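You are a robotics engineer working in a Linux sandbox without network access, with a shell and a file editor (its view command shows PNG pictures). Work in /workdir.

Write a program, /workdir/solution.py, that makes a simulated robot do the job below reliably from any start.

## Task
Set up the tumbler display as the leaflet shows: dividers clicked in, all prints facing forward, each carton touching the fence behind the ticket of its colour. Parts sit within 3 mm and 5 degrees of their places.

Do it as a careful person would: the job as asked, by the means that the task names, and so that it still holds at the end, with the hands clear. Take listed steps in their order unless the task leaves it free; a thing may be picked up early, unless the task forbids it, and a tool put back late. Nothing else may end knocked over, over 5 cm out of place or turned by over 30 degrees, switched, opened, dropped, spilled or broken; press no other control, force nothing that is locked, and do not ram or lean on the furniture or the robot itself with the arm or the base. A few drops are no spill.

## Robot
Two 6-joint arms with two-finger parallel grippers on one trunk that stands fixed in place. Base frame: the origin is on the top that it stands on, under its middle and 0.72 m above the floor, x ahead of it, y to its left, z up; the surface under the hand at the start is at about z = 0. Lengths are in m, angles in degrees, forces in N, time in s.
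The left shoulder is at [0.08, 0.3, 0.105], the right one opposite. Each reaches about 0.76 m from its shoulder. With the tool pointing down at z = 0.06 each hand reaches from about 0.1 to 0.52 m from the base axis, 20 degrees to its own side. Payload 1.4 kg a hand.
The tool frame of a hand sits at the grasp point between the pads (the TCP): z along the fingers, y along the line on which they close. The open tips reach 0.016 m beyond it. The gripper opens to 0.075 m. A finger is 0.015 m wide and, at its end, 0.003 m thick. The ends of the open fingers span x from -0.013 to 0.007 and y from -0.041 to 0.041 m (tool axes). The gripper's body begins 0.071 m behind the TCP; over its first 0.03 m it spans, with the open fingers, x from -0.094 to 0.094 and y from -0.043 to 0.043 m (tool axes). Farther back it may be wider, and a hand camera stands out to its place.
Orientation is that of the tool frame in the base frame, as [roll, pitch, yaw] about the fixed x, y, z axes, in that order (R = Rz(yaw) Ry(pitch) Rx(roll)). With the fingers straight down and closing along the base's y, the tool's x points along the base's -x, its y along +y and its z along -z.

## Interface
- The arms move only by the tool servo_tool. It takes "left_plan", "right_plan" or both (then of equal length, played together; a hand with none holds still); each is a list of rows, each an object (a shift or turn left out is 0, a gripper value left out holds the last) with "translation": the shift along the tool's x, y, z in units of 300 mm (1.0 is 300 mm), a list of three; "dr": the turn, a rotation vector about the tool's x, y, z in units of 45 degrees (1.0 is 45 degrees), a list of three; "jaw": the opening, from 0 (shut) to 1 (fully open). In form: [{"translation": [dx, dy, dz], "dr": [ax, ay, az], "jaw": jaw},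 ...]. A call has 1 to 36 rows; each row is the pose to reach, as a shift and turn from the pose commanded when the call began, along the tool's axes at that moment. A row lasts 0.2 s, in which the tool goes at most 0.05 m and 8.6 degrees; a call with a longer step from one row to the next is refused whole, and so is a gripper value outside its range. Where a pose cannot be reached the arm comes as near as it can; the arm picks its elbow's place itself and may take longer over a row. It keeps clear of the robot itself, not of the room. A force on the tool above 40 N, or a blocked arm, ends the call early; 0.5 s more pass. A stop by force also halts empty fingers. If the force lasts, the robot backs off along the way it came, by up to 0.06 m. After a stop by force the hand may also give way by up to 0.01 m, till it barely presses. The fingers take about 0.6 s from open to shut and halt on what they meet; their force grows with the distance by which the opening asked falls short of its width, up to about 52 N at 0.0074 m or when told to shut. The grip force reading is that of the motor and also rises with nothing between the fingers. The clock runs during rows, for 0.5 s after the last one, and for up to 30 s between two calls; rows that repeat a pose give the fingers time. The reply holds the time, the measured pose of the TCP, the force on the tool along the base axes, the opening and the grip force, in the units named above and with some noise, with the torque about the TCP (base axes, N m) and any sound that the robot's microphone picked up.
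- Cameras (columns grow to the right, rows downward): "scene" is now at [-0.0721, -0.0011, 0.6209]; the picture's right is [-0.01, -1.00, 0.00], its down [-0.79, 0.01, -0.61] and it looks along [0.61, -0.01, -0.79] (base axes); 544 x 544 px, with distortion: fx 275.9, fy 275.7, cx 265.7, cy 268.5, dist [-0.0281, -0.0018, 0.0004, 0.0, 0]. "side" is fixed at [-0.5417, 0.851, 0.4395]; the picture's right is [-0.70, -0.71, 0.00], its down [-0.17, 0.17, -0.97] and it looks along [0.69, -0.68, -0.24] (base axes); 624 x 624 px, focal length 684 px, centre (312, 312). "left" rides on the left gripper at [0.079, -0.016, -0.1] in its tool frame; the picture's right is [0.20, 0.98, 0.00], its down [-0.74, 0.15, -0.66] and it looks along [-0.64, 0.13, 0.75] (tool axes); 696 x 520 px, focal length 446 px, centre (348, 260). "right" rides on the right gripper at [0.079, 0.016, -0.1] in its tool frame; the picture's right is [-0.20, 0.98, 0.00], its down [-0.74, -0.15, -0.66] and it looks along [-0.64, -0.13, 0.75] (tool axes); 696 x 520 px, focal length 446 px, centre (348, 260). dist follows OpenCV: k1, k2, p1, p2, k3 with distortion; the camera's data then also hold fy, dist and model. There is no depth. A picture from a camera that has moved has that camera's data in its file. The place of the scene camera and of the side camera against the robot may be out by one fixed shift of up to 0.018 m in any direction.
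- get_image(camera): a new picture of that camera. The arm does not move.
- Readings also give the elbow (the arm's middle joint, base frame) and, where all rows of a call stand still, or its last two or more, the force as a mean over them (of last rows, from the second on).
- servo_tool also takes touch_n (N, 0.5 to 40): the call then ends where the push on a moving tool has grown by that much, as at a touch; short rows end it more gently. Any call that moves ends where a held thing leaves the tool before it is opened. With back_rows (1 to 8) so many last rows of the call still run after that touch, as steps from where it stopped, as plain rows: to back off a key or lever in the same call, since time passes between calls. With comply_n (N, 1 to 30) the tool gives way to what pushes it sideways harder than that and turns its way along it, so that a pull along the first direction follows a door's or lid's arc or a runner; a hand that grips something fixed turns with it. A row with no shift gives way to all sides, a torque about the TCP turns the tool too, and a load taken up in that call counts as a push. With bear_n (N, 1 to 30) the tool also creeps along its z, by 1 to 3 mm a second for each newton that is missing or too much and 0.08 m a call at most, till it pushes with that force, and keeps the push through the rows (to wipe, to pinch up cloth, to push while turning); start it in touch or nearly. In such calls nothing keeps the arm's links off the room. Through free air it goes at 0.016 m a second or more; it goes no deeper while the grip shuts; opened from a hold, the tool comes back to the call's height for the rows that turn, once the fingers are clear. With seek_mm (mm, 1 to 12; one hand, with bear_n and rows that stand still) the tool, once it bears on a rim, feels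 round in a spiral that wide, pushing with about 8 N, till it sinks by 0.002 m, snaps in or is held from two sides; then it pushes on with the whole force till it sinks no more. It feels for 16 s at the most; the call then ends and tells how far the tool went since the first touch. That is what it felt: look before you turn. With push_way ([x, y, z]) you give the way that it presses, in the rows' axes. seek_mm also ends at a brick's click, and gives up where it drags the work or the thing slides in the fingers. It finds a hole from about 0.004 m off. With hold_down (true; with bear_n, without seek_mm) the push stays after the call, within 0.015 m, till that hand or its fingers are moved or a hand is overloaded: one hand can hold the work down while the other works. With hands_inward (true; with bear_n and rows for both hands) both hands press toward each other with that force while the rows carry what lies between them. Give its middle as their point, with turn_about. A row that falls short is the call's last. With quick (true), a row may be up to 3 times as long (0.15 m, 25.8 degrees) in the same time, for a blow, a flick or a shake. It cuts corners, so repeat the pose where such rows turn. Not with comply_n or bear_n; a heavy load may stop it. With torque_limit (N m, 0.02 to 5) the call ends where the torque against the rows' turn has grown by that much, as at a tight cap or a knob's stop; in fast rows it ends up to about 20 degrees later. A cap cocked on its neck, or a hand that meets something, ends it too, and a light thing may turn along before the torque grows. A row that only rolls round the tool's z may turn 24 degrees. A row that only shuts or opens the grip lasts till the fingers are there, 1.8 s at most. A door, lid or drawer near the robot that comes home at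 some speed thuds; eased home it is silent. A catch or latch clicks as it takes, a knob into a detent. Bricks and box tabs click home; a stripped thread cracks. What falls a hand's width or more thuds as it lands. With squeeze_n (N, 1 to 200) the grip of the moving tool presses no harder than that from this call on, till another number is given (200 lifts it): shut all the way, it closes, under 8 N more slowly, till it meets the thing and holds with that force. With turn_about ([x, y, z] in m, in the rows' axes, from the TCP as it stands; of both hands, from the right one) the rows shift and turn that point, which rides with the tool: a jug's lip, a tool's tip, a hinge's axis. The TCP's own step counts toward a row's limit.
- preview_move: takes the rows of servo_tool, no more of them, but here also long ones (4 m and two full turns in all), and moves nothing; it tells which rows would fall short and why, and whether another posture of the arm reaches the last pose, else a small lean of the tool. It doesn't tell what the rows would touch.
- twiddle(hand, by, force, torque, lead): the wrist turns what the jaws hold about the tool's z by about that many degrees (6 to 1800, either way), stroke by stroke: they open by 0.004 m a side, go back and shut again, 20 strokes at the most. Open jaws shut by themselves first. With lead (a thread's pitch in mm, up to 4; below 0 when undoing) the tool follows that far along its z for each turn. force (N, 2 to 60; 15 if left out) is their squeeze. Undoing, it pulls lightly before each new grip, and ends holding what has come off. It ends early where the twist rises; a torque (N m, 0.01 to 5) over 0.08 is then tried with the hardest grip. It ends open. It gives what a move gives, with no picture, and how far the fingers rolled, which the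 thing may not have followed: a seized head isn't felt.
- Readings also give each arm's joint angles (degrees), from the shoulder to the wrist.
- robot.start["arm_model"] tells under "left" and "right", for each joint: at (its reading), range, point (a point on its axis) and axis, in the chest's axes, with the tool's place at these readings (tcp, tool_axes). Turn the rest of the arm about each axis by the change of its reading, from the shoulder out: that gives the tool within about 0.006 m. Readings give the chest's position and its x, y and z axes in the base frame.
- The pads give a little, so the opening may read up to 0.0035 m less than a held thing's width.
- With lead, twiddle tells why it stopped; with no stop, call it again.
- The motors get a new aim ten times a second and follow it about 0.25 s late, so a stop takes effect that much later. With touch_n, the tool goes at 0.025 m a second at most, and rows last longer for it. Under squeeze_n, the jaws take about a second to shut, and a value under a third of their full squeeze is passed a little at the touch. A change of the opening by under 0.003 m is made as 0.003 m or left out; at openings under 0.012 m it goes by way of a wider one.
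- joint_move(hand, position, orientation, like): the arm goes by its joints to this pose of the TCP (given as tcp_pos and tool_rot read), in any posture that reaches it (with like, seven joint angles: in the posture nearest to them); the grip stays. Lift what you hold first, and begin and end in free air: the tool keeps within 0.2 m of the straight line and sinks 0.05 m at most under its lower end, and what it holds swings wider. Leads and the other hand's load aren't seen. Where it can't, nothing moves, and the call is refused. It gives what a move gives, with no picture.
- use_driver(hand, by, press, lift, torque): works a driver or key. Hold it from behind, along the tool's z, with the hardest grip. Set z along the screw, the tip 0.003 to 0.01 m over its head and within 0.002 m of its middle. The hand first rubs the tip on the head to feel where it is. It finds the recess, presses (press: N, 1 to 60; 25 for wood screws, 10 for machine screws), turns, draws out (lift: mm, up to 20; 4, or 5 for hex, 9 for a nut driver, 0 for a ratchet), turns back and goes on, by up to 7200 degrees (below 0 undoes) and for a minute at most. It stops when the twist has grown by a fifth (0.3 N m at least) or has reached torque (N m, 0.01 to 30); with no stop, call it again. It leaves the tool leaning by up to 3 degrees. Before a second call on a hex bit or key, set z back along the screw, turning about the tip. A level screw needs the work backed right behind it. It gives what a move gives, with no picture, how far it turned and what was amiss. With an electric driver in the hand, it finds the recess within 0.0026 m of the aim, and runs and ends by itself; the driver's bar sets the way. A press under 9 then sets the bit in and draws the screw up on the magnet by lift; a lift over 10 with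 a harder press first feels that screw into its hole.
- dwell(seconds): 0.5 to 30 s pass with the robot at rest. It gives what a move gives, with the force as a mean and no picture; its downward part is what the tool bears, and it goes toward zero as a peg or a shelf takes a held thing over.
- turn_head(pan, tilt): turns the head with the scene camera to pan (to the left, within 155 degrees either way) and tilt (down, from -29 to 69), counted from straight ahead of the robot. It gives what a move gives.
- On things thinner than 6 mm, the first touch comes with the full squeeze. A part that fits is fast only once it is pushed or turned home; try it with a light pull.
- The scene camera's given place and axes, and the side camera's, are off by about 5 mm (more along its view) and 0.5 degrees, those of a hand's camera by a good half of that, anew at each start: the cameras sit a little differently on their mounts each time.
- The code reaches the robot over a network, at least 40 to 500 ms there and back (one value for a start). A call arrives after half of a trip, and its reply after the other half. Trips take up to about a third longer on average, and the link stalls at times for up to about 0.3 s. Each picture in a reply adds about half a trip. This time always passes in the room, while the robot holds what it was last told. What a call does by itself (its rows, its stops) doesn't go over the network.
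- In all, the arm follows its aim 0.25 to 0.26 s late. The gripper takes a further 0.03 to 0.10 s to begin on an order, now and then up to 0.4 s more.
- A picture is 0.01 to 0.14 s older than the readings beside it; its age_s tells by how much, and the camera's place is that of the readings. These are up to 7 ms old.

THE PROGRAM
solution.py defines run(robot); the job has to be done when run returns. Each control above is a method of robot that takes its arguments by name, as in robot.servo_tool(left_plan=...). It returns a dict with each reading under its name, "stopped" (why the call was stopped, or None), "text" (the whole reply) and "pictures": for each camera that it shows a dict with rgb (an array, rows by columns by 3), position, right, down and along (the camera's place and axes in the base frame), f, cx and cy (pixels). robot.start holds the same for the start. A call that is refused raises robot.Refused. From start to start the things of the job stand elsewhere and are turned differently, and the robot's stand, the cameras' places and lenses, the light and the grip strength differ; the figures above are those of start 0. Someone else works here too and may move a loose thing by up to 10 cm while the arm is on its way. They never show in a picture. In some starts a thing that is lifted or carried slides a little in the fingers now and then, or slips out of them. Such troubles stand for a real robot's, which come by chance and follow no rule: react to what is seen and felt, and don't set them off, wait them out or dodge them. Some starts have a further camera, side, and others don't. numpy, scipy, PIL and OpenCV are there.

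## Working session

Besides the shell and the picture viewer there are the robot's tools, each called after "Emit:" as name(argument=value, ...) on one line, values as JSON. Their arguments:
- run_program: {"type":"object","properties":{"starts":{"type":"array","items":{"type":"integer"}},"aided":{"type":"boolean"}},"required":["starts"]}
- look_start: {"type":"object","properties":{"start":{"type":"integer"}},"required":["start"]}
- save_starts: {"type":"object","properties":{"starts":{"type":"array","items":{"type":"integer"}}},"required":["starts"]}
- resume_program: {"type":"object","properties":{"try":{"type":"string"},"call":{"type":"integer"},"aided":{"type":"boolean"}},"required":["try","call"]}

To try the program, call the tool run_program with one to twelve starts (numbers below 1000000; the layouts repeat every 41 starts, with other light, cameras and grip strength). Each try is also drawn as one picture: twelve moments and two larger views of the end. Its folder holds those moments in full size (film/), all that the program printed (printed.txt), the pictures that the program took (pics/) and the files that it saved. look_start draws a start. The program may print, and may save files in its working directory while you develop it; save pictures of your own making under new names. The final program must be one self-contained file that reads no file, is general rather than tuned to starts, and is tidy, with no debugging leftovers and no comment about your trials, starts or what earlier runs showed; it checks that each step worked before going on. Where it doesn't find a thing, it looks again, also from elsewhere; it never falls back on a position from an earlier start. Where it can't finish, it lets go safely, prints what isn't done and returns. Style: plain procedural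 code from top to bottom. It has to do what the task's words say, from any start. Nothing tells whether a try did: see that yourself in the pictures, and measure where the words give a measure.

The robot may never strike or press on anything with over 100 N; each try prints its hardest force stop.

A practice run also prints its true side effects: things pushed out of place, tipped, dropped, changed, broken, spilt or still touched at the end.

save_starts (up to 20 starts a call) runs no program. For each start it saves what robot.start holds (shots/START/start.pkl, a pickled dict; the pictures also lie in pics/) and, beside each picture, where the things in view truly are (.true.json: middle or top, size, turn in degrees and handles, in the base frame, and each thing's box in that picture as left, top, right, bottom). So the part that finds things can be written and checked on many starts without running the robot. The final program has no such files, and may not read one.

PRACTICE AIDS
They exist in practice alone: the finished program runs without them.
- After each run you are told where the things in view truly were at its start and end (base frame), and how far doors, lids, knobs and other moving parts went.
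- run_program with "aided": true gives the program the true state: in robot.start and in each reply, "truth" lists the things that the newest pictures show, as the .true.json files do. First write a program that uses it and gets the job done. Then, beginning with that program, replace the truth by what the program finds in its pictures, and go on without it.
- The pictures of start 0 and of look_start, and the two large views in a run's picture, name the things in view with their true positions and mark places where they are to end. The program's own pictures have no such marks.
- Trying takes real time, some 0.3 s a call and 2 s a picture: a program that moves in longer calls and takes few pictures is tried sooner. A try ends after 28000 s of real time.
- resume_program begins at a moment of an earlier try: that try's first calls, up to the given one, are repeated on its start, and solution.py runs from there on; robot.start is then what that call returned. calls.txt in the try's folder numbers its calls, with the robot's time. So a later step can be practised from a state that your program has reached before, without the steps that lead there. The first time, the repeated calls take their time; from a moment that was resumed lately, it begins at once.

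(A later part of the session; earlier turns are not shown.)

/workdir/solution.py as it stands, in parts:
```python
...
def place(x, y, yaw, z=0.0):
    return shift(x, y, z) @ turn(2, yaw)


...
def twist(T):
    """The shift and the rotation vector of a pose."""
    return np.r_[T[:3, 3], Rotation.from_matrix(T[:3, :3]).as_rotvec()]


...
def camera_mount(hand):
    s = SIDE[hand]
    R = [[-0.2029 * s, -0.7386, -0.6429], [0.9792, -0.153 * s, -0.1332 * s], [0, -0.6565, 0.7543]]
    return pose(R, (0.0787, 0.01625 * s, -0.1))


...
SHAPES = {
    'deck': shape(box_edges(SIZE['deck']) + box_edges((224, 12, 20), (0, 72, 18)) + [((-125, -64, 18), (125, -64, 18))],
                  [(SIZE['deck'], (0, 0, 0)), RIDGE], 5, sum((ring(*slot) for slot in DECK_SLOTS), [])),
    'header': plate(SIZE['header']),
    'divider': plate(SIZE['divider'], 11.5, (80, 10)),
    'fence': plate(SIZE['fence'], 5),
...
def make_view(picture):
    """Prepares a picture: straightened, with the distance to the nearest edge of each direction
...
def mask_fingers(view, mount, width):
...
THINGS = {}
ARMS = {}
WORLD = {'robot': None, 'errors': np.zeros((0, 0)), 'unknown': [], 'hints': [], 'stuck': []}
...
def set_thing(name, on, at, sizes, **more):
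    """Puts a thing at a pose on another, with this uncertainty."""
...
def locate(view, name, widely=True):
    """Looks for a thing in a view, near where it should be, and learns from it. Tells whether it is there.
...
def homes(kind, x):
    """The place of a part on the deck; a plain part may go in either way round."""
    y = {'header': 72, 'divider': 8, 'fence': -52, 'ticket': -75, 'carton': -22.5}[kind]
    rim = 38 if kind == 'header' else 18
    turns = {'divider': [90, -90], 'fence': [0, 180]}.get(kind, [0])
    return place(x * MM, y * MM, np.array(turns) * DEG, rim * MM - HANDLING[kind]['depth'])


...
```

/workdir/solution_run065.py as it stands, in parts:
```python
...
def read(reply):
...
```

```bash
cd /workdir; nproc; cat runs/065_start3021/pics/1516_left.json; cat dev/front.py; grep -n "def homes" -A12 src/*.py; grep -n "^STEPS" -A3 src/*.py; ls runs/064_start3013 runs/058_start3010; cat runs/064_start3013/printed.txt
```

```text
2
{"position": [0.3956, 0.1984, 0.3025], "right": [0.8128, -0.543, 0.2108], "down": [-0.5499, -0.596, 0.5851], "along": [-0.1921, -0.5916, -0.7831], "f": 446.1, "cx": 348.0, "cy": 260.0, "age_s": 0.029}# usage: front.py RUN:x,y,yaw ...  shows the late hand picture that sees the display's front best
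import sys,cv2,numpy as np,glob,json,os
ims=[]
for a in sys.argv[1:]:
    R,p=a.split(':'); x,y,w=map(float,p.split(',')); w=np.radians(w); n=np.array([np.sin(w),-np.cos(w),0]); c=np.array([x,y,70])/1e3+0.05*n
    fs=sorted(glob.glob(f'/workdir/runs/{R}/pics/*.json'),key=lambda s:int(os.path.basename(s).split('_')[0]))[-45:]
    best=[]
    for fn in fs:
        d=json.load(open(fn)); v=c-d['position']; r=np.linalg.norm(v); v/=r
        best.append((min(-v@n,.75)+3*min(0,v@d['along']-.95)-abs(r-.3)*1.0,fn,d,v))
    s,fn,d,v=max(best,key=lambda b:b[0]); i=cv2.imread(fn[:-4]+'png')
    if 'scene' in fn:
        u=np.array([v@d['right'],v@d['down']])/(v@d['along'])*276+270; u=u.astype(int); i=i[max(0,u[1]-70):u[1]+60,max(0,u[0]-87):u[0]+87]
    i=cv2.resize(i,(696,520),interpolation=cv2.INTER_CUBIC); cv2.putText(i,R[-4:]+' '+os.path.basename(fn)[:-5],(5,510),0,1,(0,255,255),2); ims.append(i)
c=min(3,len(ims))
while len(ims)%c: ims.append(ims[0]*0)
im=np.vstack([np.hstack(ims[i:i+c]) for i in range(0,len(ims),c)])
if im.shape[1]>1600: im=cv2.resize(im,None,fx=1600/im.shape[1],fy=1600/im.shape[1],interpolation=cv2.INTER_AREA)
cv2.imwrite('/workdir/pics/a.png',im)
src/g_grasps.py:26:def homes(kind, x):
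src/g_grasps.py-27-    """The place of a part on the deck; a plain part may go in either way round."""
src/g_grasps.py-28-    y = {'header': 72, 'divider': 8, 'fence': -52, 'ticket': -75, 'carton': -22.5}[kind]
src/g_grasps.py-29-    rim = 38 if kind == 'header' else 18
src/g_grasps.py-30-    turns = {'divider': [90, -90], 'fence': [0, 180]}.get(kind, [0])
src/g_grasps.py-31-    return place(x * MM, y * MM, np.array(turns) * DEG, rim * MM - HANDLING[kind]['depth'])
src/g_grasps.py-32-
src/g_grasps.py-33-
src/g_grasps.py-34-def parts_for(kind, x):
src/g_grasps.py-35-    """The parts that are still to be set and would do for a step."""
src/g_grasps.py-36-    return [name for name, thing in THINGS.items() if thing['kind'] == kind and not thing.get('done')
src/g_grasps.py-37-            and LANES.get(thing.get('colour'), x) == x]
src/g_grasps.py-38-
src/g_grasps.py:5:STEPS = ([('header', 0)] + [('divider', x) for x in (-99, -33, 33, 99)] + [('fence', 0)]
src/g_grasps.py-6-         + [(kind, x) for kind in ('carton', 'ticket') for x in LANES.values()])
src/g_grasps.py-7-# For each kind of thing, in m and degrees: the opening to come with and to let go with, how far the hand stands
src/g_grasps.py-8-# back, how far it lifts, the length of the foot, its depth in the deck, the tilt and lean to go in with and how
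runs/058_start3010:
calls.txt
film
film.png
pics
printed.txt
solution.py

runs/064_start3013:
calls.txt
film
film.png
pics
printed.txt
solution.py
Trouble: the yellow carton does not sit right
Trouble: the header is not where it was
The display is set up.
```

```bash
cd /workdir; cat src/b_shapes.py; cat src/g_grasps.py
```

```text
# ---------------------------------------------------------------- shapes of the things
# In mm, in a frame at the middle of a thing's foot: x along it, z up, its front toward -y.

SIZE = {'deck': (250, 172, 18), 'header': (210, 4, 190), 'divider': (108, 4, 56), 'fence': (210, 3, 36),
        'ticket': (48, 3, 38), 'carton': (56, 56, 125)}
RIDGE = ((224, 12, 38), (0, 72, 0))
# Slots in the deck: middle, length along x and y, and height of the rim.
DECK_SLOTS = ([(0, 72, 211.4, 5.2, 38), (0, -52, 211.6, 4.2, 18)]
              + [(x, 8, 5.2, 81.2, 18) for x in (-99, -33, 33, 99)] + [(x, -75, 49.3, 4.2, 18) for x in (-66, 0, 66)])


def ring(x, y, length, width, z):
    corners = [(x + a * length / 2, y + b * width / 2, z) for a, b in ((-1, -1), (1, -1), (1, 1), (-1, 1))]
    return [(corners[i - 1], corners[i]) for i in range(4)]


def box_edges(size, at=(0, 0, 0)):
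    low, high = ring(at[0], at[1], *size[:2], at[2]), ring(at[0], at[1], *size[:2], at[2] + size[2])
    return low + high + [(a[0], b[0]) for a, b in zip(low, high)]


def shape(edges, blocks, step=4, darks=()):
    """Points along the edges with their directions, and the solid blocks.
    A dark edge has a dark hollow to its left, seen from above."""
    points, ways, dark = [], [], []
    for k, (a, b) in enumerate(np.array(list(edges) + list(darks), float)):
        n = max(1, int(norm(b - a) / step))
        points += [a + (b - a) * (i + 0.5) / n for i in range(n)]
        ways += [(b - a) / norm(b - a)] * n
        dark += [k >= len(edges)] * n
    return {'points': np.array(points) * MM, 'ways': np.array(ways), 'dark': np.array(dark), 'blocks': blocks}


def plate(size, radius=0, tab=None):
    """An upright plate with round upper corners, which may stand on a tab (length, height)."""
    length, thick, height = size
    foot, low = tab or (length, 0)
    half = [(0, 0), (foot / 2, 0), (foot / 2, low), (length / 2, low)]
    half += [(length / 2 - radius * (1 - np.cos(a)), height - radius * (1 - np.sin(a)))
             for a in np.arange(4) * 30 * DEG]
    half.append((0, height))
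    lines = [(a, b) for a, b in zip(half, half[1:]) if a != b]
    edges = [((k * a[0], y, a[1]), (k * b[0], y, b[1]))
             for a, b in lines for k in (-1, 1) for y in (-thick / 2, thick / 2)]
    corners = {half[1], half[3], half[-2]} - ({half[-2]} if radius else set())
    edges += [((k * x, -thick / 2, z), (k * x, thick / 2, z)) for x, z in corners for k in (-1, 1)]
    blocks = [((min(foot, length - 2 * radius), thick, height), (0, 0, 0)),
              ((length, thick, height - low - radius), (0, 0, low))]
    return shape(edges, blocks[:2 if radius else 1], 2 + length / 100)


def joined(parts):
    """One shape for several, each at its pose."""
    return {'points': np.vstack([carry(T, part['points']) for part, T in parts]),
            'ways': np.vstack([part['ways'] @ T[:3, :3].T for part, T in parts]),
            'dark': np.concatenate([part['dark'] for part, _ in parts])}


def block(size, at=(0, 0, 0)):
    return shape(box_edges(size, at), [(size, at)], 3)


SHAPES = {
    'deck': shape(box_edges(SIZE['deck']) + box_edges((224, 12, 20), (0, 72, 18)) + [((-125, -64, 18), (125, -64, 18))],
                  [(SIZE['deck'], (0, 0, 0)), RIDGE], 5, sum((ring(*slot) for slot in DECK_SLOTS), [])),
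    'header': plate(SIZE['header']),
    'divider': plate(SIZE['divider'], 11.5, (80, 10)),
    'fence': plate(SIZE['fence'], 5),
    'ticket': plate(SIZE['ticket']),
    'carton': block(SIZE['carton']),
    'header rack': block((227, 71, 21), (0, -22.5, 0)),
    'divider rack': block((100, 150, 15.5)),
    'ticket rack': block((192, 26, 15)),
    'leaflet stand': shape([((-210, 0, 0), (210, 0, 0))], []),
    'leaflet': block((420, 3, 306)),
    'spot': shape(ring(0, 0, 200, 200, 20) + ring(0, 0, 70, 70, 20), []),
}

# Room to stay out of: the brackets at the racks' ends, the wall, and what may stand behind the header and the leaflet.
KEEP_OUT = {'header rack': [((271, 24, 11), (0, -22.5, 0)), ((700, 400, 150), (-100, 320, 0)),
                            ((3000, 400, 1500), (0, 540, 0))],
            'divider rack': [((24, 194, 11), (0, 0, 0))], 'ticket rack': [((236, 22, 11), (0, 0, 0))],
            'leaflet': [((420, 250, 306), (0, 125, 0))]}
LEAFLET_LEAN = turn(0, -30 * DEG)
# A thing that has fallen on its back, against the point under its middle.
LYING = {kind: shift(0, -height / 2 * MM, thick / 2 * MM) @ turn(0, -90 * DEG)
         for kind, (_, thick, height) in SIZE.items()}
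# The parts that stand in each rack, with the places of their slots.
RACKS = {'header rack': {'header': shift(z=0.005), 'fence': shift(0, -0.046, 0.005)},
         'divider rack': {f'divider {k + 1}': shift(0, 0.04 * k - 0.06, 0.006) for k in range(4)},
         'ticket rack': {f'ticket {k + 1}': shift(0.062 * (k - 1), 0, 0.005) for k in range(3)},
         'leaflet stand': {'leaflet': LEAFLET_LEAN}}

# ---------------------------------------------------------------- choosing grasps

# The steps of the leaflet: each part with its place along the deck, in mm.
LANES = {'yellow': -66, 'pink': 0, 'blue': 66}
STEPS = ([('header', 0)] + [('divider', x) for x in (-99, -33, 33, 99)] + [('fence', 0)]
         + [(kind, x) for kind in ('carton', 'ticket') for x in LANES.values()])
# For each kind of thing, in m and degrees: the opening to come with and to let go with, how far the hand stands
# back, how far it lifts, the length of the foot, its depth in the deck, the tilt and lean to go in with and how
# deep, by how many mm and degrees it may seem off its place in the end, and the opening to pinch its edges.
HANDLING = {
    'header': dict(opening=0.03, loose=0.016, back=0.06, lift=0.027, foot=0.21, depth=0.031, tilt=4.5, lean=5,
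                   deep=0.006, within=(3, 3, 4, 5, 2, 3)),
    'divider': dict(opening=0.022, loose=0.014, back=0.045, lift=0.035, foot=0.08, depth=0.01, tilt=6, lean=7,
                    deep=0.006, within=(4, 4, 5, 7, 5, 5), wide=0.072),
    'fence': dict(opening=0.022, loose=0.012, back=0.04, lift=0.035, foot=0.21, depth=0.011, tilt=5, lean=5,
                  deep=0.006, within=(3, 3, 4, 9, 2, 3), wide=0.052),
    'ticket': dict(opening=0.02, loose=0.012, back=0.035, lift=0.035, foot=0.048, depth=0.011, tilt=7, lean=17,
                   deep=0.003, within=(3, 3, 4, 9, 5, 5), wide=0.062),
    'carton': dict(opening=0.075, loose=0.07, back=0.06, lift=0.03, foot=0.056, depth=0.0, tilt=9, lean=2.5,
                   within=(3, 2.4, 3, 5, 5, 4.5)),
    'deck': dict(opening=0.036, loose=0.03, back=0.04, lift=0.0)}
PRESS = {'divider': 26}
NARROW = 0.009


def homes(kind, x):
    """The place of a part on the deck; a plain part may go in either way round."""
    y = {'header': 72, 'divider': 8, 'fence': -52, 'ticket': -75, 'carton': -22.5}[kind]
    rim = 38 if kind == 'header' else 18
    turns = {'divider': [90, -90], 'fence': [0, 180]}.get(kind, [0])
    return place(x * MM, y * MM, np.array(turns) * DEG, rim * MM - HANDLING[kind]['depth'])


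def parts_for(kind, x):
    """The parts that are still to be set and would do for a step."""
    return [name for name, thing in THINGS.items() if thing['kind'] == kind and not thing.get('done')
            and LANES.get(thing.get('colour'), x) == x]


def grasp_set(kind):
    """Poses of the tool on a thing, how much each is disliked, and the way back from it in the tool's axes.
    The deck is held by its ridge. The hand comes to the header's sides and to a ticket's corners from aside."""
    tilts = np.arange(-60, 61, 7.5)
    if kind == 'header':
        spots = [(x, 160, a) for x in np.linspace(-75, 75, 5) for a in tilts]
        spots += [(k * 80, z, k * a) for k in (-1, 1) for z in (65, 80, 100, 130, 160) for a in np.arange(25, 101, 10)]
    else:
        xs, zs = {'divider': (np.arange(-24, 25, 12), [38]), 'fence': (np.arange(-82.5, 83, 16.5), [34]),
                  'carton': ([0], [107, 92]), 'ticket': ([-6, 0, 6], [37]),
                  'deck': (np.arange(-90, 91, 30), [38])}[kind]
        spots = [(x, z - 6 * abs(np.sin(a * DEG)) * (kind != 'deck'), a) for x in xs for z in zs for a in tilts]
        spots += [(k * 24, 35, k * a) for k in (-1, 1) for a in (25, 30, 35, 40) if kind == 'ticket']
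        spots += [(k * x, z, k * a) for k in (-1, 1) for x, z, a in ((0, 70, 90), (14, 65, 90), (14, 80, 55))
                  if kind == 'carton']
    faces = np.arange(0, 360, 90 if kind == 'carton' else 180) * DEG
    poses = np.array([shift(y=RIDGE[1][1] * MM * (kind == 'deck')) @ turn(2, face) @ shift(x * MM, 0, z * MM)
                      @ turn(1, np.pi + a * DEG) for x, z, a in spots for face in faces])
    best = {'header': 35, 'fence': 45}.get(kind, 0)
    dislike = [abs(abs(x) - best) / SIZE[kind][0] + (a / 70) ** 2 * (0.2 if kind == 'header' else 1)
               for x, _, a in spots]
    body = hand_balls('right', 0)[FINGERS:] * (1, 0, 1, 1)
    free = gap(carry(poses, body[:, :3]), body[:, 3], [box(np.eye(4), SIZE[kind])]) > 0.003
    away = np.tile([0, 0, -HANDLING[kind]['back']], (len(poses), 1))
    aside = np.abs(poses[:, 0, 3]) > {'header': 0.078, 'ticket': 0.02}.get(kind, 1)
    away[aside] = poses[aside, 0, :3] * np.sign(poses[aside, :1, 3]) * (HANDLING[kind]['back'] - 0.005)
    deep = (kind == 'carton') & (poses[:, 2, 3] < 0.095)
    away[deep, 2] -= 0.012
    dislike = np.repeat(dislike, len(faces)) + 0.55 * aside * (kind == 'ticket') - 0.3 * deep
    return poses[free], dislike[free], shift(*away[free].T)


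GRASPS = {kind: grasp_set(kind) for kind in HANDLING}


def entering(kind, end, side, at, tilt=1.0, lean=1.0):
    """The pose of a part against its place. It tilts to one end and leans to one side, so that one corner of its
    foot is the lowest; that corner is this far from where it is to end."""
    how = HANDLING[kind]
    corner = shift(end * how['foot'] / 2)
    return (corner @ shift(*at) @ turn(0, -side * lean * how['lean'] * DEG)
            @ turn(1, end * tilt * how['tilt'] * DEG) @ inv(corner))


# A ticket goes in leaning forward, for the hand has no room before the cartons. Then the opened
# fingers stand it up, so that it drops home: they are where they would hold it in this pose.
TICKET_GUIDE = shift(0, -0.0025, 0.04) @ turn(0, 22 * DEG) @ shift(z=-0.03)
# The poses of the tool from which it nudges a plate upright, how much each is disliked, and the opening to come with.
FENCE_SPOTS = [(x, a, face) for x in np.linspace(-0.099, 0.099, 13) for a in (-0.5, -0.25, 0, 0.25, 0.5)
               for face in (0, np.pi)]
NUDGES = {'ticket': (TICKET_GUIDE @ GRASPS['ticket'][0], GRASPS['ticket'][1], 0.02),
          'fence': (np.array([shift(x, -0.009, 0.028) @ turn(0, 33 * DEG) @ turn(2, face) @ shift(z=0.007 * abs(a))
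                              @ turn(1, np.pi + a) @ shift(z=-0.016) for x, a, face in FENCE_SPOTS]),
                    np.array([3 * abs(x) + a * a for x, a, _ in FENCE_SPOTS]), 0)}


def taking(kind, T):
    """The poses that the tool passes to take a thing at T, for each grasp."""
    G = T @ GRASPS[kind][0]
    return np.stack([G, G @ GRASPS[kind][2], shift(z=HANDLING[kind]['lift']) @ G])


def setting(kind, T, grasps=None):
    """The poses that the tool passes to set a part into its place T, for each grasp."""
    if kind == 'carton':
        above = shift(z=0.06) @ T @ entering(kind, 1, 1, (0.003, 0.008, 0), lean=0)
    else:
        above = T @ entering(kind, 1, -1, (0, 0, 0.03 + HANDLING[kind]['depth']), 0, kind == 'ticket')
    seated, (G, _, away) = T @ TICKET_GUIDE if kind == 'ticket' else T, grasps or GRASPS[kind]
    return np.stack([seated @ G, seated @ G @ away, above @ G])


def ease(hand, poses, opening, boxes, press=0, leeway=0):
    """How easily the arm takes all poses along the first axis, and presses down in the first with a force:
    from 0 (just) to 1; below 0 it can't. In the later ones, where the hand stands back or lifts, the tool may lean."""
    q = ik(hand, poses)
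    q[1, ..., 3] -= np.clip(q[1, ..., 3] - 75 * DEG, 0, 8 * DEG)
    q[2:, ..., 3] -= np.clip(q[2:, ..., 3] - 83 * DEG, 0, 4 * DEG)
    score = np.minimum((slack(q - ARMS[hand]['bias']).min(0) - 1) / 20, 1)
    some = score > 0
    if press and some.any():
        aim = q[0, some] - press * jacobian(hand, q[0, some])[:, 2] / STIFFNESS
        room = clearance(hand, aim, hand_balls(hand, 0)[FINGERS:], ROOM[1:], False) / 0.015
        score[some] = np.minimum(score[some], np.minimum(slack(aim - ARMS[hand]['bias']) / 10 + 0.2, room))
    if boxes and some.any():
        balls = hand_balls(hand, opening)
        body = clearance(hand, q[:, some], balls[FINGERS:], boxes, False, leeway) / 0.015
        fingers = (gap(carry(poses[:, some], balls[:FINGERS, :3]), balls[:FINGERS, 3], boxes) + 0.002) / 0.005
        score[some] = np.minimum(score[some], np.minimum(body, fingers).min(0))
    return score


def ease_to_take(hand, kind, T, boxes):
    """How easily a hand takes a thing at T, for each grasp. For a ticket, it may come close to the arm's own base."""
    poses = taking(kind, T)
    if kind != 'ticket':
        return ease(hand, poses, HANDLING[kind]['opening'], boxes)
    room = off_base(hand, poses[0], NARROW) + 0.008 + 0.008 * (np.abs(GRASPS[kind][0][:, 0, 3]) > 0.02)
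    return np.minimum(ease(hand, poses, HANDLING[kind]['opening'], boxes, leeway=0.012), room / 0.02)


def grasp_scores(name, sources, places):
    """For each hand, each pair of a source and a place, and each grasp: how well it brings a part there."""
    kind = THINGS[name]['kind']
    boxes, how = obstacles(name), HANDLING[kind]
    both = np.array([np.minimum(ease_to_take(hand, kind, sources[:, None], boxes),
                                ease(hand, setting(kind, places[:, None]), how['loose'], boxes, PRESS.get(kind)))
                     for hand in HANDS])
    tried = THINGS[name].setdefault('tried', np.zeros((2, 1, both.shape[-1])))
    return np.where(both > 0, np.sqrt(np.abs(both)) - 0.5 * GRASPS[kind][1] - tried, -np.inf)


def best_grasp(name, places):
    """The score, hand, grasp and place with which a part gets most easily to one of these places (base frame)."""
    scores = grasp_scores(name, pose_of(name)[None], places)
    hand, k, grasp = np.unravel_index(scores.argmax(), scores.shape)
    return scores.max(), HANDS[hand], grasp, k
```

```bash
cd /workdir/dev; cat > gapeval.py <<'E'
import sys,glob,json,os,pickle,numpy as np,cv2,importlib.util
spec=importlib.util.spec_from_file_location('S','/workdir/solution.py'); S=importlib.util.module_from_spec(spec); spec.loader.exec_module(S)
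from numpy.linalg import inv
RUNS={'065_start3017':(323,-257,-90),'065_start3018':(293,-138,-75),'065_start3019':(337,7,-139),'065_start3020':(312,22,-141),'065_start3021':(342,24,-130)}
def world(D):
    S.THINGS.clear(); S.ARMS.clear(); S.WORLD['errors']=np.zeros((0,0))
    S.set_thing('deck',None,D,[0]*6,kind='deck',shape=S.SHAPES['deck'])
    for k,(kind,x) in enumerate(S.STEPS):
        n=f'{kind}{x}'; S.set_thing(n,'deck',S.homes(kind,x)[0],[0]*6,kind=kind,shape=S.SHAPES[kind])
def load(fn):
    d=json.load(open(fn)); d['rgb']=cv2.imread(fn[:-4]+'png')[...,::-1]
    v=S.make_view(d); hand='left' if 'left' in os.path.basename(fn) else 'right'
    S.mask_fingers(v,S.camera_mount(hand),S.OPENING); v['free'][cv2.dilate((v['free']==0).astype('u1'),np.ones((15,15)))>0]=0
    v['camera']='cam'; return v
if __name__=='__main__':
  out=[]
  for R in sys.argv[2:]:
    x,y,w=RUNS[R]; D=S.place(x/1e3,y/1e3,np.radians(w))
    fs=sorted(glob.glob(f'/workdir/runs/{R}/pics/*.json'),key=lambda s:int(os.path.basename(s).split('_')[0]))
    last=max(i for i,f in enumerate(fs) if 'scene' in f)
    for fn in fs[last+1:][-32:]:
        v=load(fn); world(D)
        S.set_thing('cam',None,v['T'],(12,12,12,2.5,2.5,2.5))
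        if not S.locate(v,'deck'): print(R,os.path.basename(fn),'no deck'); continue
        T=S.THINGS['cam']['at']; S.set_thing('cam',None,T,(4,4,4,.6,.6,.6))
        if not S.locate(v,'deck'): continue
        C=inv(D)@S.THINGS['cam']['at']; P=S.WORLD['errors'].copy(); T=S.THINGS['cam']['at']; row=[]
        for lane in (-66,0,66):
            n=f'carton{lane}'; H=S.homes('carton',lane)[0]
            S.WORLD['errors']=P.copy(); S.THINGS['cam']['at']=T
            S.set_thing(n,'deck',H,(3,7,.5,.5,.5,3))
            ok=S.locate(v,n); t=S.twist(inv(H)@S.THINGS[n]['at']); sl=S.THINGS[n]['slot']; sd=np.sqrt(np.diag(S.WORLD['errors'][sl,sl]))
            row.append((ok,t[0]*1e3,t[1]*1e3,np.degrees(t[5]),sd[0]*1e3,sd[1]*1e3)); S.THINGS[n]['at']=H
        out.append((R,fn,C,row))
        print(R[-4:],os.path.basename(fn)[:-5].ljust(11),np.round(C[:3,3]*1e3).astype(int),' | '.join('%5.1f %5.1f %4.1f (%.1f %.1f)'%r[1:] if r[0] else '-'.center(26) for r in row),flush=True)
  pickle.dump(out,open(sys.argv[1],'wb'))
E
(OMP_NUM_THREADS=1 python3 gapeval.py /tmp/g1.pkl 065_start3021 065_start3018 > /tmp/g1.txt 2>&1 & OMP_NUM_THREADS=1 python3 gapeval.py /tmp/g2.pkl 065_start3017 065_start3019 065_start3020 > /tmp/g2.txt 2>&1; wait); cat /tmp/g1.txt /tmp/g2.txt
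```

```text
3021 1516_left   [-171  -67  313]  -0.4   2.3 -0.1 (0.6 0.4) |   2.4   0.2 -0.1 (1.0 0.4) |   1.8   1.1  0.5 (1.1 0.4)
3021 1518_left   [  32 -106  363]  -0.7   2.9  0.4 (0.9 0.6) |   0.9   0.5  0.7 (0.4 0.7) |   1.2   0.4 -0.3 (0.4 0.6)
3021 1520_left   [ 113 -265  271]   0.4   3.2  0.2 (1.3 1.2) |   1.8  -0.0  0.4 (0.8 1.0) |   1.8   0.7 -0.4 (0.4 0.9)
3021 1522_left   [-93 -89 380]  -0.7   3.7 -0.2 (0.4 0.6) |   1.9   0.5 -0.1 (0.8 0.7) |   1.4   1.7 -0.0 (1.1 1.3)
3021 1525_right  [  58 -234  310]  -8.7   7.4  0.9 (1.2 1.1) |  -7.0   7.4 -1.4 (0.9 1.1) |   1.1  -4.6 -4.7 (0.6 1.0)
3021 1528_right  [275 -89 173]             -              |             -              |             -             
3021 1530_right  [ 208 -126  132]             -              |             -              |  -0.8   1.8 -0.8 (0.7 0.6)
3021 1532_right  [ 206 -124  120]             -              |             -              |   3.4  -2.9  1.6 (0.7 0.6)
3021 1535_right  [ 206 -124  104]             -              |             -              |             -             
3021 1543_right  [ 120 -195  272]   4.0  -3.2 -1.3 (1.7 1.1) |  -4.5   7.4 -1.2 (1.1 1.6) |  -0.4   8.4 -0.5 (0.4 1.0)
3021 1545_right  [ 100 -139  341]  -1.7   3.7 -0.3 (1.1 0.6) |  -1.4   2.1  0.4 (0.9 0.7) |   1.7   1.1 -0.1 (0.4 0.7)
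3021 1547_right  [  58 -101  373]  -6.5   7.5 -0.5 (1.1 0.7) |  -4.1   7.4  0.6 (0.7 0.8) |  -1.9   6.8 -1.1 (0.5 0.6)
3021 1549_right  [  55 -226  225]  -0.1   4.0 -0.4 (0.9 1.0) |   1.4   1.0  0.0 (0.4 0.7) |   2.0   1.8 -0.0 (0.4 0.7)
3021 1552_left   [  81 -167  262]  -0.1   2.2 -1.4 (2.8 2.1) |  -1.4   1.8  0.1 (0.8 0.7) |   0.9   0.7 -0.1 (0.5 0.8)
3021 1554_left   [  96 -185  312]   0.2   6.4 -3.0 (2.8 2.3) |   1.3   2.5  0.1 (0.9 1.2) |   1.9   1.9  0.2 (0.3 1.0)
3021 1556_left   [ -72 -268  211]  -0.3   4.4  0.3 (0.4 0.8) |   1.7   1.8  0.0 (0.5 1.3) |   1.8   1.6  0.6 (1.4 1.5)
3021 1558_left   [ -64 -136  349]  -0.5   4.1 -0.2 (0.5 0.6) |   1.5   0.6 -0.1 (0.6 0.7) |   1.2   0.4 -0.1 (1.1 0.7)
3021 1562_left   [-111 -139  267]   0.8   4.3 -0.2 (0.3 0.6) |   0.3  -1.1  0.5 (2.7 2.0) |             -             
3021 1564_left   [   2 -253  193]  -0.7   4.5 -0.2 (0.6 2.4) |   1.2   1.5 -0.2 (0.5 1.4) |   0.8  -0.4  0.3 (1.6 2.8)
3021 1566_left   [ -48 -169  239]   0.0   4.9 -0.5 (1.2 1.2) |   2.5   0.9  0.2 (0.5 0.7) |             -             
3021 1568_left   [ -33 -137  315]   0.1   3.5 -0.3 (0.4 0.6) |   1.4   0.7  0.4 (0.5 0.6) |   0.9  -1.7  0.5 (1.3 2.0)
3021 1570_left   [-125  -64  338]  -0.7   2.6 -0.2 (0.5 0.5) |   1.7   0.6  0.0 (0.8 0.3) |  -6.3   0.1 -1.0 (1.4 0.4)
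3021 1572_left   [ -42 -234  224]  -0.5   4.1 -0.1 (0.4 0.9) |   1.1   1.1  0.4 (0.4 0.7) |   2.0   2.1  0.1 (0.9 1.0)
3021 1574_left   [ 126 -231  228]   6.7  -2.9  1.9 (1.7 1.3) |   4.2  -1.1 -0.3 (1.0 1.0) |   5.1  -5.1  1.6 (0.3 0.9)
3018 1432_right  [  12 -125  163]   3.9  12.2  2.1 (1.7 1.7) |   0.6   1.5  0.2 (2.3 4.8) |             -             
3018 1434_right  [  15 -126  153]   3.4  12.7  1.8 (2.3 2.1) |   0.6   1.6  0.2 (2.3 4.7) |             -             
065_start3018 1443_right.json no deck
065_start3018 1446_right.json no deck
065_start3018 1449_right.json no deck
065_start3018 1452_right.json no deck
065_start3018 1455_right.json no deck
065_start3018 1458_right.json no deck
065_start3018 1461_right.json no deck
065_start3018 1464_right.json no deck
065_start3018 1467_right.json no deck
065_start3018 1469_right.json no deck
065_start3018 1477_right.json no deck
065_start3018 1480_right.json no deck
065_start3018 1483_right.json no deck
065_start3018 1486_right.json no deck
065_start3018 1489_right.json no deck
065_start3018 1492_right.json no deck
065_start3018 1495_right.json no deck
065_start3018 1498_right.json no deck
065_start3018 1501_right.json no deck
065_start3018 1503_right.json no deck
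3018 1508_right  [ -74 -240  141]  -0.2   0.5 -0.0 (1.2 1.1) |   0.8   0.3 -0.1 (0.5 1.5) |             -             
3018 1510_right  [ -53 -201  259]  -1.6   6.9  0.4 (0.8 1.8) |   6.6   5.4  1.4 (1.2 1.4) |   6.7   2.8 -3.2 (1.3 1.1)
3018 1512_right  [-78 -84 312]  -1.5   1.8 -0.0 (0.5 0.5) |  -1.8   2.1  0.5 (1.0 0.5) |  -1.2   3.6 -2.3 (1.3 0.6)
3018 1516_left   [-64 -95 392]   1.6   7.0 -0.9 (0.6 0.7) |   3.1   7.6  0.5 (0.7 1.0) |   4.8   5.2 -1.8 (1.2 0.7)
3018 1519_right  [ -32 -222  212]  -5.1   4.7  4.5 (0.4 1.0) |             -              |             -             
3018 1521_right  [-38 -47 303]             -              |  -1.7  -0.5 -0.1 (0.4 0.2) |  -1.1   1.8  1.0 (1.1 1.2)
3018 1523_right  [-41 -31 334]  -2.2  -0.0  0.7 (0.3 1.4) |  -1.9  -0.2  0.0 (0.3 1.1) |  -0.8   1.6 -1.8 (0.9 1.1)
3018 1525_right  [-99 -82 391]  -2.5   3.5 -0.6 (0.4 0.6) |  -0.2   0.8 -0.2 (1.0 0.5) |  -0.5   2.8 -3.1 (1.4 0.6)
3018 1527_right  [-36 -95 360]   0.5   6.1  0.8 (0.5 0.8) |   1.4   6.6  0.2 (0.5 0.9) |   4.2   4.4 -1.7 (1.0 0.6)
3018 1529_right  [ 19 -96 370]  -3.8   3.5 -0.4 (0.9 0.6) |  -0.7   5.2  0.6 (0.7 0.7) |   0.1   5.2 -1.4 (0.5 0.7)
3017 1379_right  [-120  -70  328]  -0.9  -0.2  0.4 (0.4 0.5) |  -0.1   1.5 -2.6 (0.9 0.4) |  -1.9   1.2 -0.8 (1.0 0.4)
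3017 1381_right  [ 47 -89 322]  -1.2   0.5 -0.2 (0.9 0.5) |   0.0   2.1 -3.2 (0.6 0.5) |  -1.6   3.6 -0.3 (0.7 1.3)
3017 1383_right  [109 -64 342]  -1.4  -0.1 -0.2 (1.1 1.2) |  -0.8   1.2 -2.7 (1.0 0.5) |  -2.6   0.1 -1.0 (0.4 0.4)
3017 1385_right  [142 -99 352]  -4.1   4.4 -0.4 (1.2 1.3) |  -3.7   5.0 -4.5 (1.1 1.0) |  -3.9   2.6 -1.2 (0.7 0.8)
3017 1387_right  [ -51 -226  239]  -1.4   1.9 -0.1 (0.4 0.8) |  -0.7   2.5 -2.8 (0.4 0.7) |  -1.7   1.6 -1.2 (0.8 1.0)
3017 1390_right  [ -60 -163  164]  -0.5  -0.8 -0.2 (1.8 5.9) |             -              |             -             
3017 1392_right  [ -16 -146  161]             -              |             -              |             -             
3017 1394_right  [ -19 -133  131]  -1.8   1.0  0.9 (0.7 0.6) |             -              |             -             
065_start3017 1397_right.json no deck
3017 1407_right  [ -51 -212  212]  -2.0   3.0 -0.4 (1.1 1.1) |  -0.8   3.7 -2.3 (0.5 0.7) |  -1.8   2.3 -0.9 (0.9 1.0)
3017 1409_right  [   3 -117  363]  -2.1   1.6 -0.4 (0.6 0.6) |  -1.2   1.9 -2.3 (1.1 1.1) |  -2.6   1.3 -0.4 (0.6 0.7)
3017 1411_right  [-51 -86 314]  -1.6   3.6  0.0 (0.5 0.6) |   0.0   5.9 -2.0 (0.4 0.6) |  -2.5   2.6 -0.8 (0.9 0.5)
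3017 1413_right  [ -31 -256  284]   3.0  -5.4  0.6 (0.5 1.3) |   3.8  18.6 -2.0 (0.5 1.7) |             -             
3017 1415_right  [-38 -43 308]   3.2   1.5 -1.6 (1.2 1.4) |  -6.0   2.4 -2.1 (0.3 1.2) |  -7.1   1.0 -0.2 (1.0 1.1)
3017 1417_right  [ -24 -123  309]  -2.4   2.1 -0.6 (0.4 0.5) |  -2.8   1.6 -2.1 (0.5 0.6) |  -4.3   0.4 -0.4 (0.9 0.7)
3017 1421_left   [-209 -184  265]  -0.4   2.7  0.8 (0.8 0.9) |   1.4   3.4 -1.9 (1.6 1.0) |  -0.6   2.0 -0.5 (1.6 0.8)
3017 1424_right  [ -88 -249  203]  -0.5  -6.7  1.2 (0.3 0.9) |             -              |   1.0  -4.9  0.1 (2.6 2.8)
3017 1426_right  [ -88 -181  271]  -1.0   1.9 -0.1 (0.5 0.6) |   1.0   4.8 -1.9 (0.8 1.2) |             -             
065_start3017 1428_right.json no deck
3017 1431_right  [ 153 -216  267]  -0.6  -3.3 -0.7 (2.8 2.1) |   2.1  12.7 -2.2 (1.4 1.1) |  -4.7   7.2 -1.2 (0.6 1.6)
3017 1433_right  [  95 -156  282]             -              |  -2.8   5.6 -2.5 (1.2 1.6) |  -3.1   2.7 -1.1 (0.3 0.8)
3017 1435_right  [ 131 -181  269]   0.9   5.7  0.9 (2.8 3.3) |  -1.1  -0.6 -3.0 (2.7 2.4) |  -5.0   6.8 -1.4 (0.4 0.8)
3017 1437_right  [-28 -82 336]  -1.6   1.3 -0.5 (0.4 0.5) |  -0.8   2.3 -2.2 (0.6 0.6) |  -2.8   1.1 -0.5 (1.2 0.5)
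3017 1439_right  [ 38 -58 348]  -1.8   1.2 -0.1 (0.8 0.3) |  -0.8   1.8 -2.2 (0.4 0.4) |  -2.4   0.9 -0.3 (1.1 0.4)
3017 1441_right  [ 11 -85 359]  -2.3   1.6 -0.2 (0.7 0.5) |  -1.1   2.8 -2.3 (0.8 0.7) |  -2.4   0.7 -0.5 (0.5 0.6)
3019 1030_left   [-96 -87 370]  -0.9   2.4 -0.3 (0.3 0.9) |   1.8   1.3 -0.1 (0.8 0.5) |   2.5   2.0  0.3 (1.2 0.5)
3019 1032_left   [ -43 -222  272]   1.3   9.1  0.1 (0.6 1.7) |   2.7   6.0  0.4 (0.4 1.1) |  -2.7   9.1  0.3 (1.0 1.7)
3019 1034_left   [  98 -306  228]  -1.0   1.3 -0.5 (1.3 1.5) |  -0.3   1.7  0.3 (0.9 1.4) |   1.2  -0.4  0.6 (0.3 1.0)
3019 1036_left   [ 45 -87 349]  -1.8   1.8  0.0 (1.1 1.0) |  -0.3   1.6 -0.3 (0.5 0.9) |   1.2   1.8  0.1 (0.9 0.8)
3019 1038_left   [ -19 -226  252]  -2.5   9.6 -0.1 (0.7 1.7) |   3.7  -6.2  1.2 (1.9 5.8) |   3.6  -6.1  2.8 (2.2 3.0)
3019 1040_left   [  42 -170  306]  -3.9   2.9 -0.4 (0.9 0.8) |  -1.0   2.7 -0.8 (0.4 0.8) |   0.7   1.9 -0.4 (0.4 0.6)
3019 1042_left   [ -36 -133  305]  -1.7   1.5 -0.1 (0.7 0.5) |  -0.4   1.5  0.3 (0.6 0.5) |   1.7   1.7 -0.0 (1.2 1.0)
3019 1044_left   [  40 -247  103]   4.9   9.1  3.1 (2.2 5.8) |   0.2   0.7 -0.2 (0.4 0.8) |   0.7   0.0  0.4 (0.4 7.0)
3019 1046_left   [  74 -155  315]  -2.8   1.5 -0.1 (1.1 0.7) |  -1.3   1.7 -0.1 (0.8 0.8) |   0.7   1.4 -0.3 (0.4 0.6)
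3019 1048_left   [  56 -139  325]  -2.2   1.8  0.0 (1.1 0.8) |   0.0   1.4 -0.3 (0.7 0.6) |   1.7   1.6 -0.0 (0.8 0.5)
3019 1050_left   [ -39 -254  183]  -0.9   2.3  0.2 (0.4 0.8) |   0.2   1.9  0.3 (0.4 1.0) |   0.6   0.7  1.1 (2.2 3.1)
3019 1052_left   [ -65 -143  292]  -0.7   1.6  0.0 (0.4 0.5) |   1.3   2.3  0.2 (0.7 1.0) |   2.8   2.3  0.4 (1.4 1.4)
3019 1055_left   [-108 -142  219]   0.9   2.4 -1.3 (0.3 0.6) |   0.0  -1.1 -0.2 (2.7 2.0) |             -             
3019 1057_left   [ -31 -241  130]  -0.5  -4.5  1.7 (0.4 5.8) |  -0.3  -0.6  0.4 (0.3 0.9) |   0.6   0.5  1.4 (1.8 2.6)
3019 1059_left   [ -36 -148  301]  -1.0   0.9  0.3 (0.4 0.7) |   0.5   1.4  0.3 (0.4 0.5) |   2.1   1.6  0.0 (0.8 0.7)
3019 1061_left   [   6 -147  245]  -1.0   0.6 -1.5 (2.3 2.3) |  -0.5   1.4 -1.6 (1.3 0.9) |             -             
3019 1063_left   [-113  -91  424]  -1.4   3.4  0.3 (0.4 0.8) |   1.2   1.2 -0.3 (0.8 0.5) |  -6.7   1.4 -1.9 (1.3 0.6)
3019 1065_left   [ 37 -94 309]   1.2   2.7 -2.9 (1.1 0.6) |  -1.5   7.6 -0.3 (0.4 0.6) |  -0.7   8.1  0.3 (0.4 0.5)
3019 1067_left   [ 117 -293  221]  -0.1   0.1  0.5 (1.6 2.2) |   0.0   1.3 -0.0 (0.9 1.5) |   1.0   1.8 -0.3 (0.4 1.0)
065_start3020 1626_left.json no deck
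065_start3020 1628_left.json no deck
3020 1632_left   [ 111 -153  431]  -0.8   3.3 -1.0 (1.2 1.3) |  -2.9   3.5 -0.2 (0.9 1.1) |   0.2   4.1 -0.3 (0.4 1.0)
065_start3020 1634_left.json no deck
3020 1637_left   [ -97 -104  209]   1.5  -0.1 -0.5 (0.2 7.0) |             -              |             -             
3020 1639_left   [ -53 -118  185]  -1.9   7.1  1.0 (1.1 1.8) |             -              |             -             
3020 1644_left   [ -50 -118  170]   0.8   2.6  0.1 (2.5 4.1) |             -              |             -             
3020 1649_left   [ -50 -119  153]             -              |             -              |             -             
3020 1656_left   [ -16 -202  279]   1.2   3.7  0.1 (0.4 0.9) |   0.5   1.1 -0.1 (0.6 0.9) |   1.3   1.1  1.9 (2.2 2.8)
3020 1658_left   [ 52 -93 334]             -              |  -5.2   6.1 -0.5 (0.6 0.6) |  -5.1  11.3 -0.4 (0.7 1.0)
3020 1660_left   [ 27 -86 376]             -              |  -2.1   6.0  0.7 (0.5 0.6) |  -8.8  10.1  0.8 (0.5 0.8)
3020 1662_left   [ -32 -260  214]   0.6   3.1  1.1 (0.4 0.8) |   0.1   0.4 -0.6 (0.4 1.0) |  -0.0   0.3  1.5 (1.4 2.0)
3020 1664_left   [ -25 -151  234]   3.5  -4.9  7.5 (0.5 0.9) |  -2.5   1.4 -1.4 (0.8 0.8) |             -             
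3020 1666_left   [ -22 -135  307]   0.8   1.6 -0.3 (0.4 0.5) |  -0.2   0.8 -0.3 (0.5 0.5) |   1.8   1.3 -0.2 (0.8 0.7)
3020 1668_left   [ -34 -217  275]  -1.0   6.4 -0.4 (0.4 1.1) |  -2.4   2.1 -0.1 (0.3 1.2) |             -             
3020 1670_left   [-109  -12  335]   1.6   0.8 -0.2 (0.3 0.8) |   0.8   0.8 -0.2 (0.9 1.1) |   1.5  -0.0 -0.2 (0.8 1.0)
3020 1673_left   [-95 -35 320]   1.1   0.5 -0.1 (0.2 1.2) |   0.4   0.8 -0.2 (0.9 1.1) |   1.2  -0.0 -0.3 (1.3 1.3)
3020 1678_left   [  80 -141  324]  -0.0   2.6 -1.4 (2.8 1.8) |  -2.0   1.8 -0.0 (0.8 0.9) |   0.5   1.1 -0.2 (0.5 0.6)
3020 1680_left   [ 122 -160  268]  -0.3   2.0 -0.6 (1.1 0.7) |  -2.4   1.1  0.2 (0.9 0.7) |   0.5   0.5 -0.5 (0.4 0.6)
3020 1682_left   [-34 -82 383]  -2.0   1.1 -0.4 (0.5 0.5) |   0.2   0.0 -0.7 (0.4 0.5) |   0.2   0.3  0.2 (1.3 0.6)
3020 1684_left   [ -35 -183  257]   0.1   6.6 -0.7 (0.4 0.9) |  -2.1   1.9 -0.1 (0.4 0.8) |   0.1   4.8  1.4 (1.0 1.3)
3020 1686_left   [  91 -244  253]             -              |  -1.8  -8.0 -2.0 (1.0 1.1) |  -0.9  -7.2 -0.2 (0.3 1.2)
```

```bash
cd /workdir; cat > /tmp/st2.py <<'E'
import re,glob,numpy as np
L={'yellow':-66,'pink':0,'blue':66}
rows=[]
for p in sorted(glob.glob('runs/0[3-6]*/out.txt')):
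    lines=open(p).read().splitlines()
    for i,l in enumerate(lines):
        m=re.match(r'  seat (\w+) carton \[(\S+) (\S+) \S+ \| \S+ \S+ (\S+)\]',l)
        if m and i+1<len(lines):
            t=re.match(r'  TRUE \w+ carton in deck \[(\S+) (\S+) (\S+)\]',lines[i+1])
            if t: rows.append((int(p[5:8]),L[m[1]],float(t[1])-L[m[1]],float(t[2])+22.5,float(m[2]),float(m[3]),float(m[4])))
a=np.array(rows); a=a[(a[:,3]<5)&(abs(a[:,2])<5)]; print(len(a))
for lo,hi in ((-2,-.5),(-.5,0),(0,.5),(.5,1),(1,1.5),(1.5,2),(2,5)):
    b=a[(a[:,3]>=lo)&(a[:,3]<hi)]
    g=b[:,5]-28*np.radians(abs(b[:,6]))
    print(lo,hi,len(b),'mean err %.2f sd %.2f'%((b[:,5]-b[:,3]).mean(),(b[:,5]-b[:,3]).std()),[(t,round((b[:,5]>t).mean(),2),round((g>t).mean(),2)) for t in (1,1.3,1.6,2,2.4)])
for lane in (-66,0,66):
    b=a[a[:,1]==lane]; e=b[:,5]-b[:,3]; print(lane,np.percentile(e,[2,10,25,50,75,90,98]).round(1))
E
python3 /tmp/st2.py
```

```text
518
-2 -0.5 120 mean err 0.89 sd 1.09 [(1, np.float64(0.12), np.float64(0.12)), (1.3, np.float64(0.08), np.float64(0.08)), (1.6, np.float64(0.08), np.float64(0.08)), (2, np.float64(0.06), np.float64(0.06)), (2.4, np.float64(0.03), np.float64(0.02))]
-0.5 0 122 mean err 0.48 sd 1.94 [(1, np.float64(0.12), np.float64(0.11)), (1.3, np.float64(0.09), np.float64(0.08)), (1.6, np.float64(0.08), np.float64(0.07)), (2, np.float64(0.04), np.float64(0.04)), (2.4, np.float64(0.03), np.float64(0.03))]
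0 0.5 96 mean err 0.09 sd 0.78 [(1, np.float64(0.14), np.float64(0.12)), (1.3, np.float64(0.08), np.float64(0.07)), (1.6, np.float64(0.05), np.float64(0.02)), (2, np.float64(0.02), np.float64(0.02)), (2.4, np.float64(0.01), np.float64(0.01))]
0.5 1 92 mean err 0.03 sd 1.08 [(1, np.float64(0.28), np.float64(0.25)), (1.3, np.float64(0.23), np.float64(0.17)), (1.6, np.float64(0.14), np.float64(0.12)), (2, np.float64(0.09), np.float64(0.05)), (2.4, np.float64(0.02), np.float64(0.02))]
1 1.5 39 mean err -0.09 sd 0.66 [(1, np.float64(0.59), np.float64(0.33)), (1.3, np.float64(0.36), np.float64(0.18)), (1.6, np.float64(0.15), np.float64(0.08)), (2, np.float64(0.05), np.float64(0.0)), (2.4, np.float64(0.0), np.float64(0.0))]
1.5 2 17 mean err -0.45 sd 1.43 [(1, np.float64(0.65), np.float64(0.47)), (1.3, np.float64(0.53), np.float64(0.47)), (1.6, np.float64(0.29), np.float64(0.24)), (2, np.float64(0.24), np.float64(0.24)), (2.4, np.float64(0.24), np.float64(0.18))]
2 5 32 mean err -0.13 sd 1.54 [(1, np.float64(0.91), np.float64(0.75)), (1.3, np.float64(0.91), np.float64(0.66)), (1.6, np.float64(0.78), np.float64(0.53)), (2, np.float64(0.66), np.float64(0.41)), (2.4, np.float64(0.5), np.float64(0.19))]
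-66 [-1.6 -0.9 -0.4  0.2  0.9  1.6  2.9]
0 [-1.9 -0.9 -0.4  0.1  0.6  1.1  2. ]
66 [-1.7 -0.6 -0.2  0.4  1.   1.6  3.4]
```

```bash
cd /workdir/dev; ls; grep -n "def located" -A32 dev*.py | head -80; grep -n "def sent" -A25 dev*.py | head -50
```

```text
F
S
all3.sh
an1.py
an10.py
an11.py
an12.py
an13.py
an14.py
an15.py
an16.py
an2.py
an20.py
an21.py
an22.py
an3.py
an30.py
an4.py
an40.py
an41.py
an42.py
an43.py
an44.py
an45.py
an46.py
an47.py
an48.py
an49.py
an5.py
an50.py
an51.py
an52.py
an53.py
an54.py
an55.py
an56.py
an57.py
an58.py
an59.py
an6.py
an60.py
an7.py
an70.py
an8.py
an80.py
an81.py
an82.py
an83.py
an84.py
an85.py
an86.py
an87.py
an88.py
an89.py
an9.py
an90.py
an91.py
an92.py
an93.py
an94.py
an95.py
an96.py
an97.py
bias.py
br.py
build.py
chk.py
cx.py
dbg.py
e1.py
e2.py
e20.py
e3.py
e4.py
e5.py
ed.py
endchk.py
ev.sh
ex1.py
ex2.py
ex3.py
ex4.py
ex5.py
ex6.py
ex7.py
ex8.py
ex9.py
exp1.py
exp10.py
exp11.py
exp1m.py
exp2.py
exp3.py
exp4.py
exp5.py
exp6.py
exp7.py
exp8.py
exp9.py
explib.py
f1.py
f2.py
fits.pkl
fl.sh
fr.py
front.py
fs.py
g1.py
g2.py
g3.py
gapeval.py
kin.py
kin0.py
lag.py
lag2.py
lag3.py
lean_stat.py
lg.py
lim.pkl
ln.py
load.py
mont.py
mv.py
mv2.py
names.py
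p1.py
p2.py
p3.py
p4.py
p5.py
plot.py
pr.sh
pv.py
q1.py
replay.py
res.py
rp.py
s1.py
s2.py
s3.py
s4.py
s5.py
sm.sh
study.py
study2.py
t1.py
t10.py
t11.py
t12.py
t2.py
t3.py
t4.py
t5.py
t6.py
t7.py
t8.py
t9.py
tk.py
top.py
wall.py
wrap.pygrep: dev*.py: No such file or directory
grep: dev*.py: No such file or directory
```

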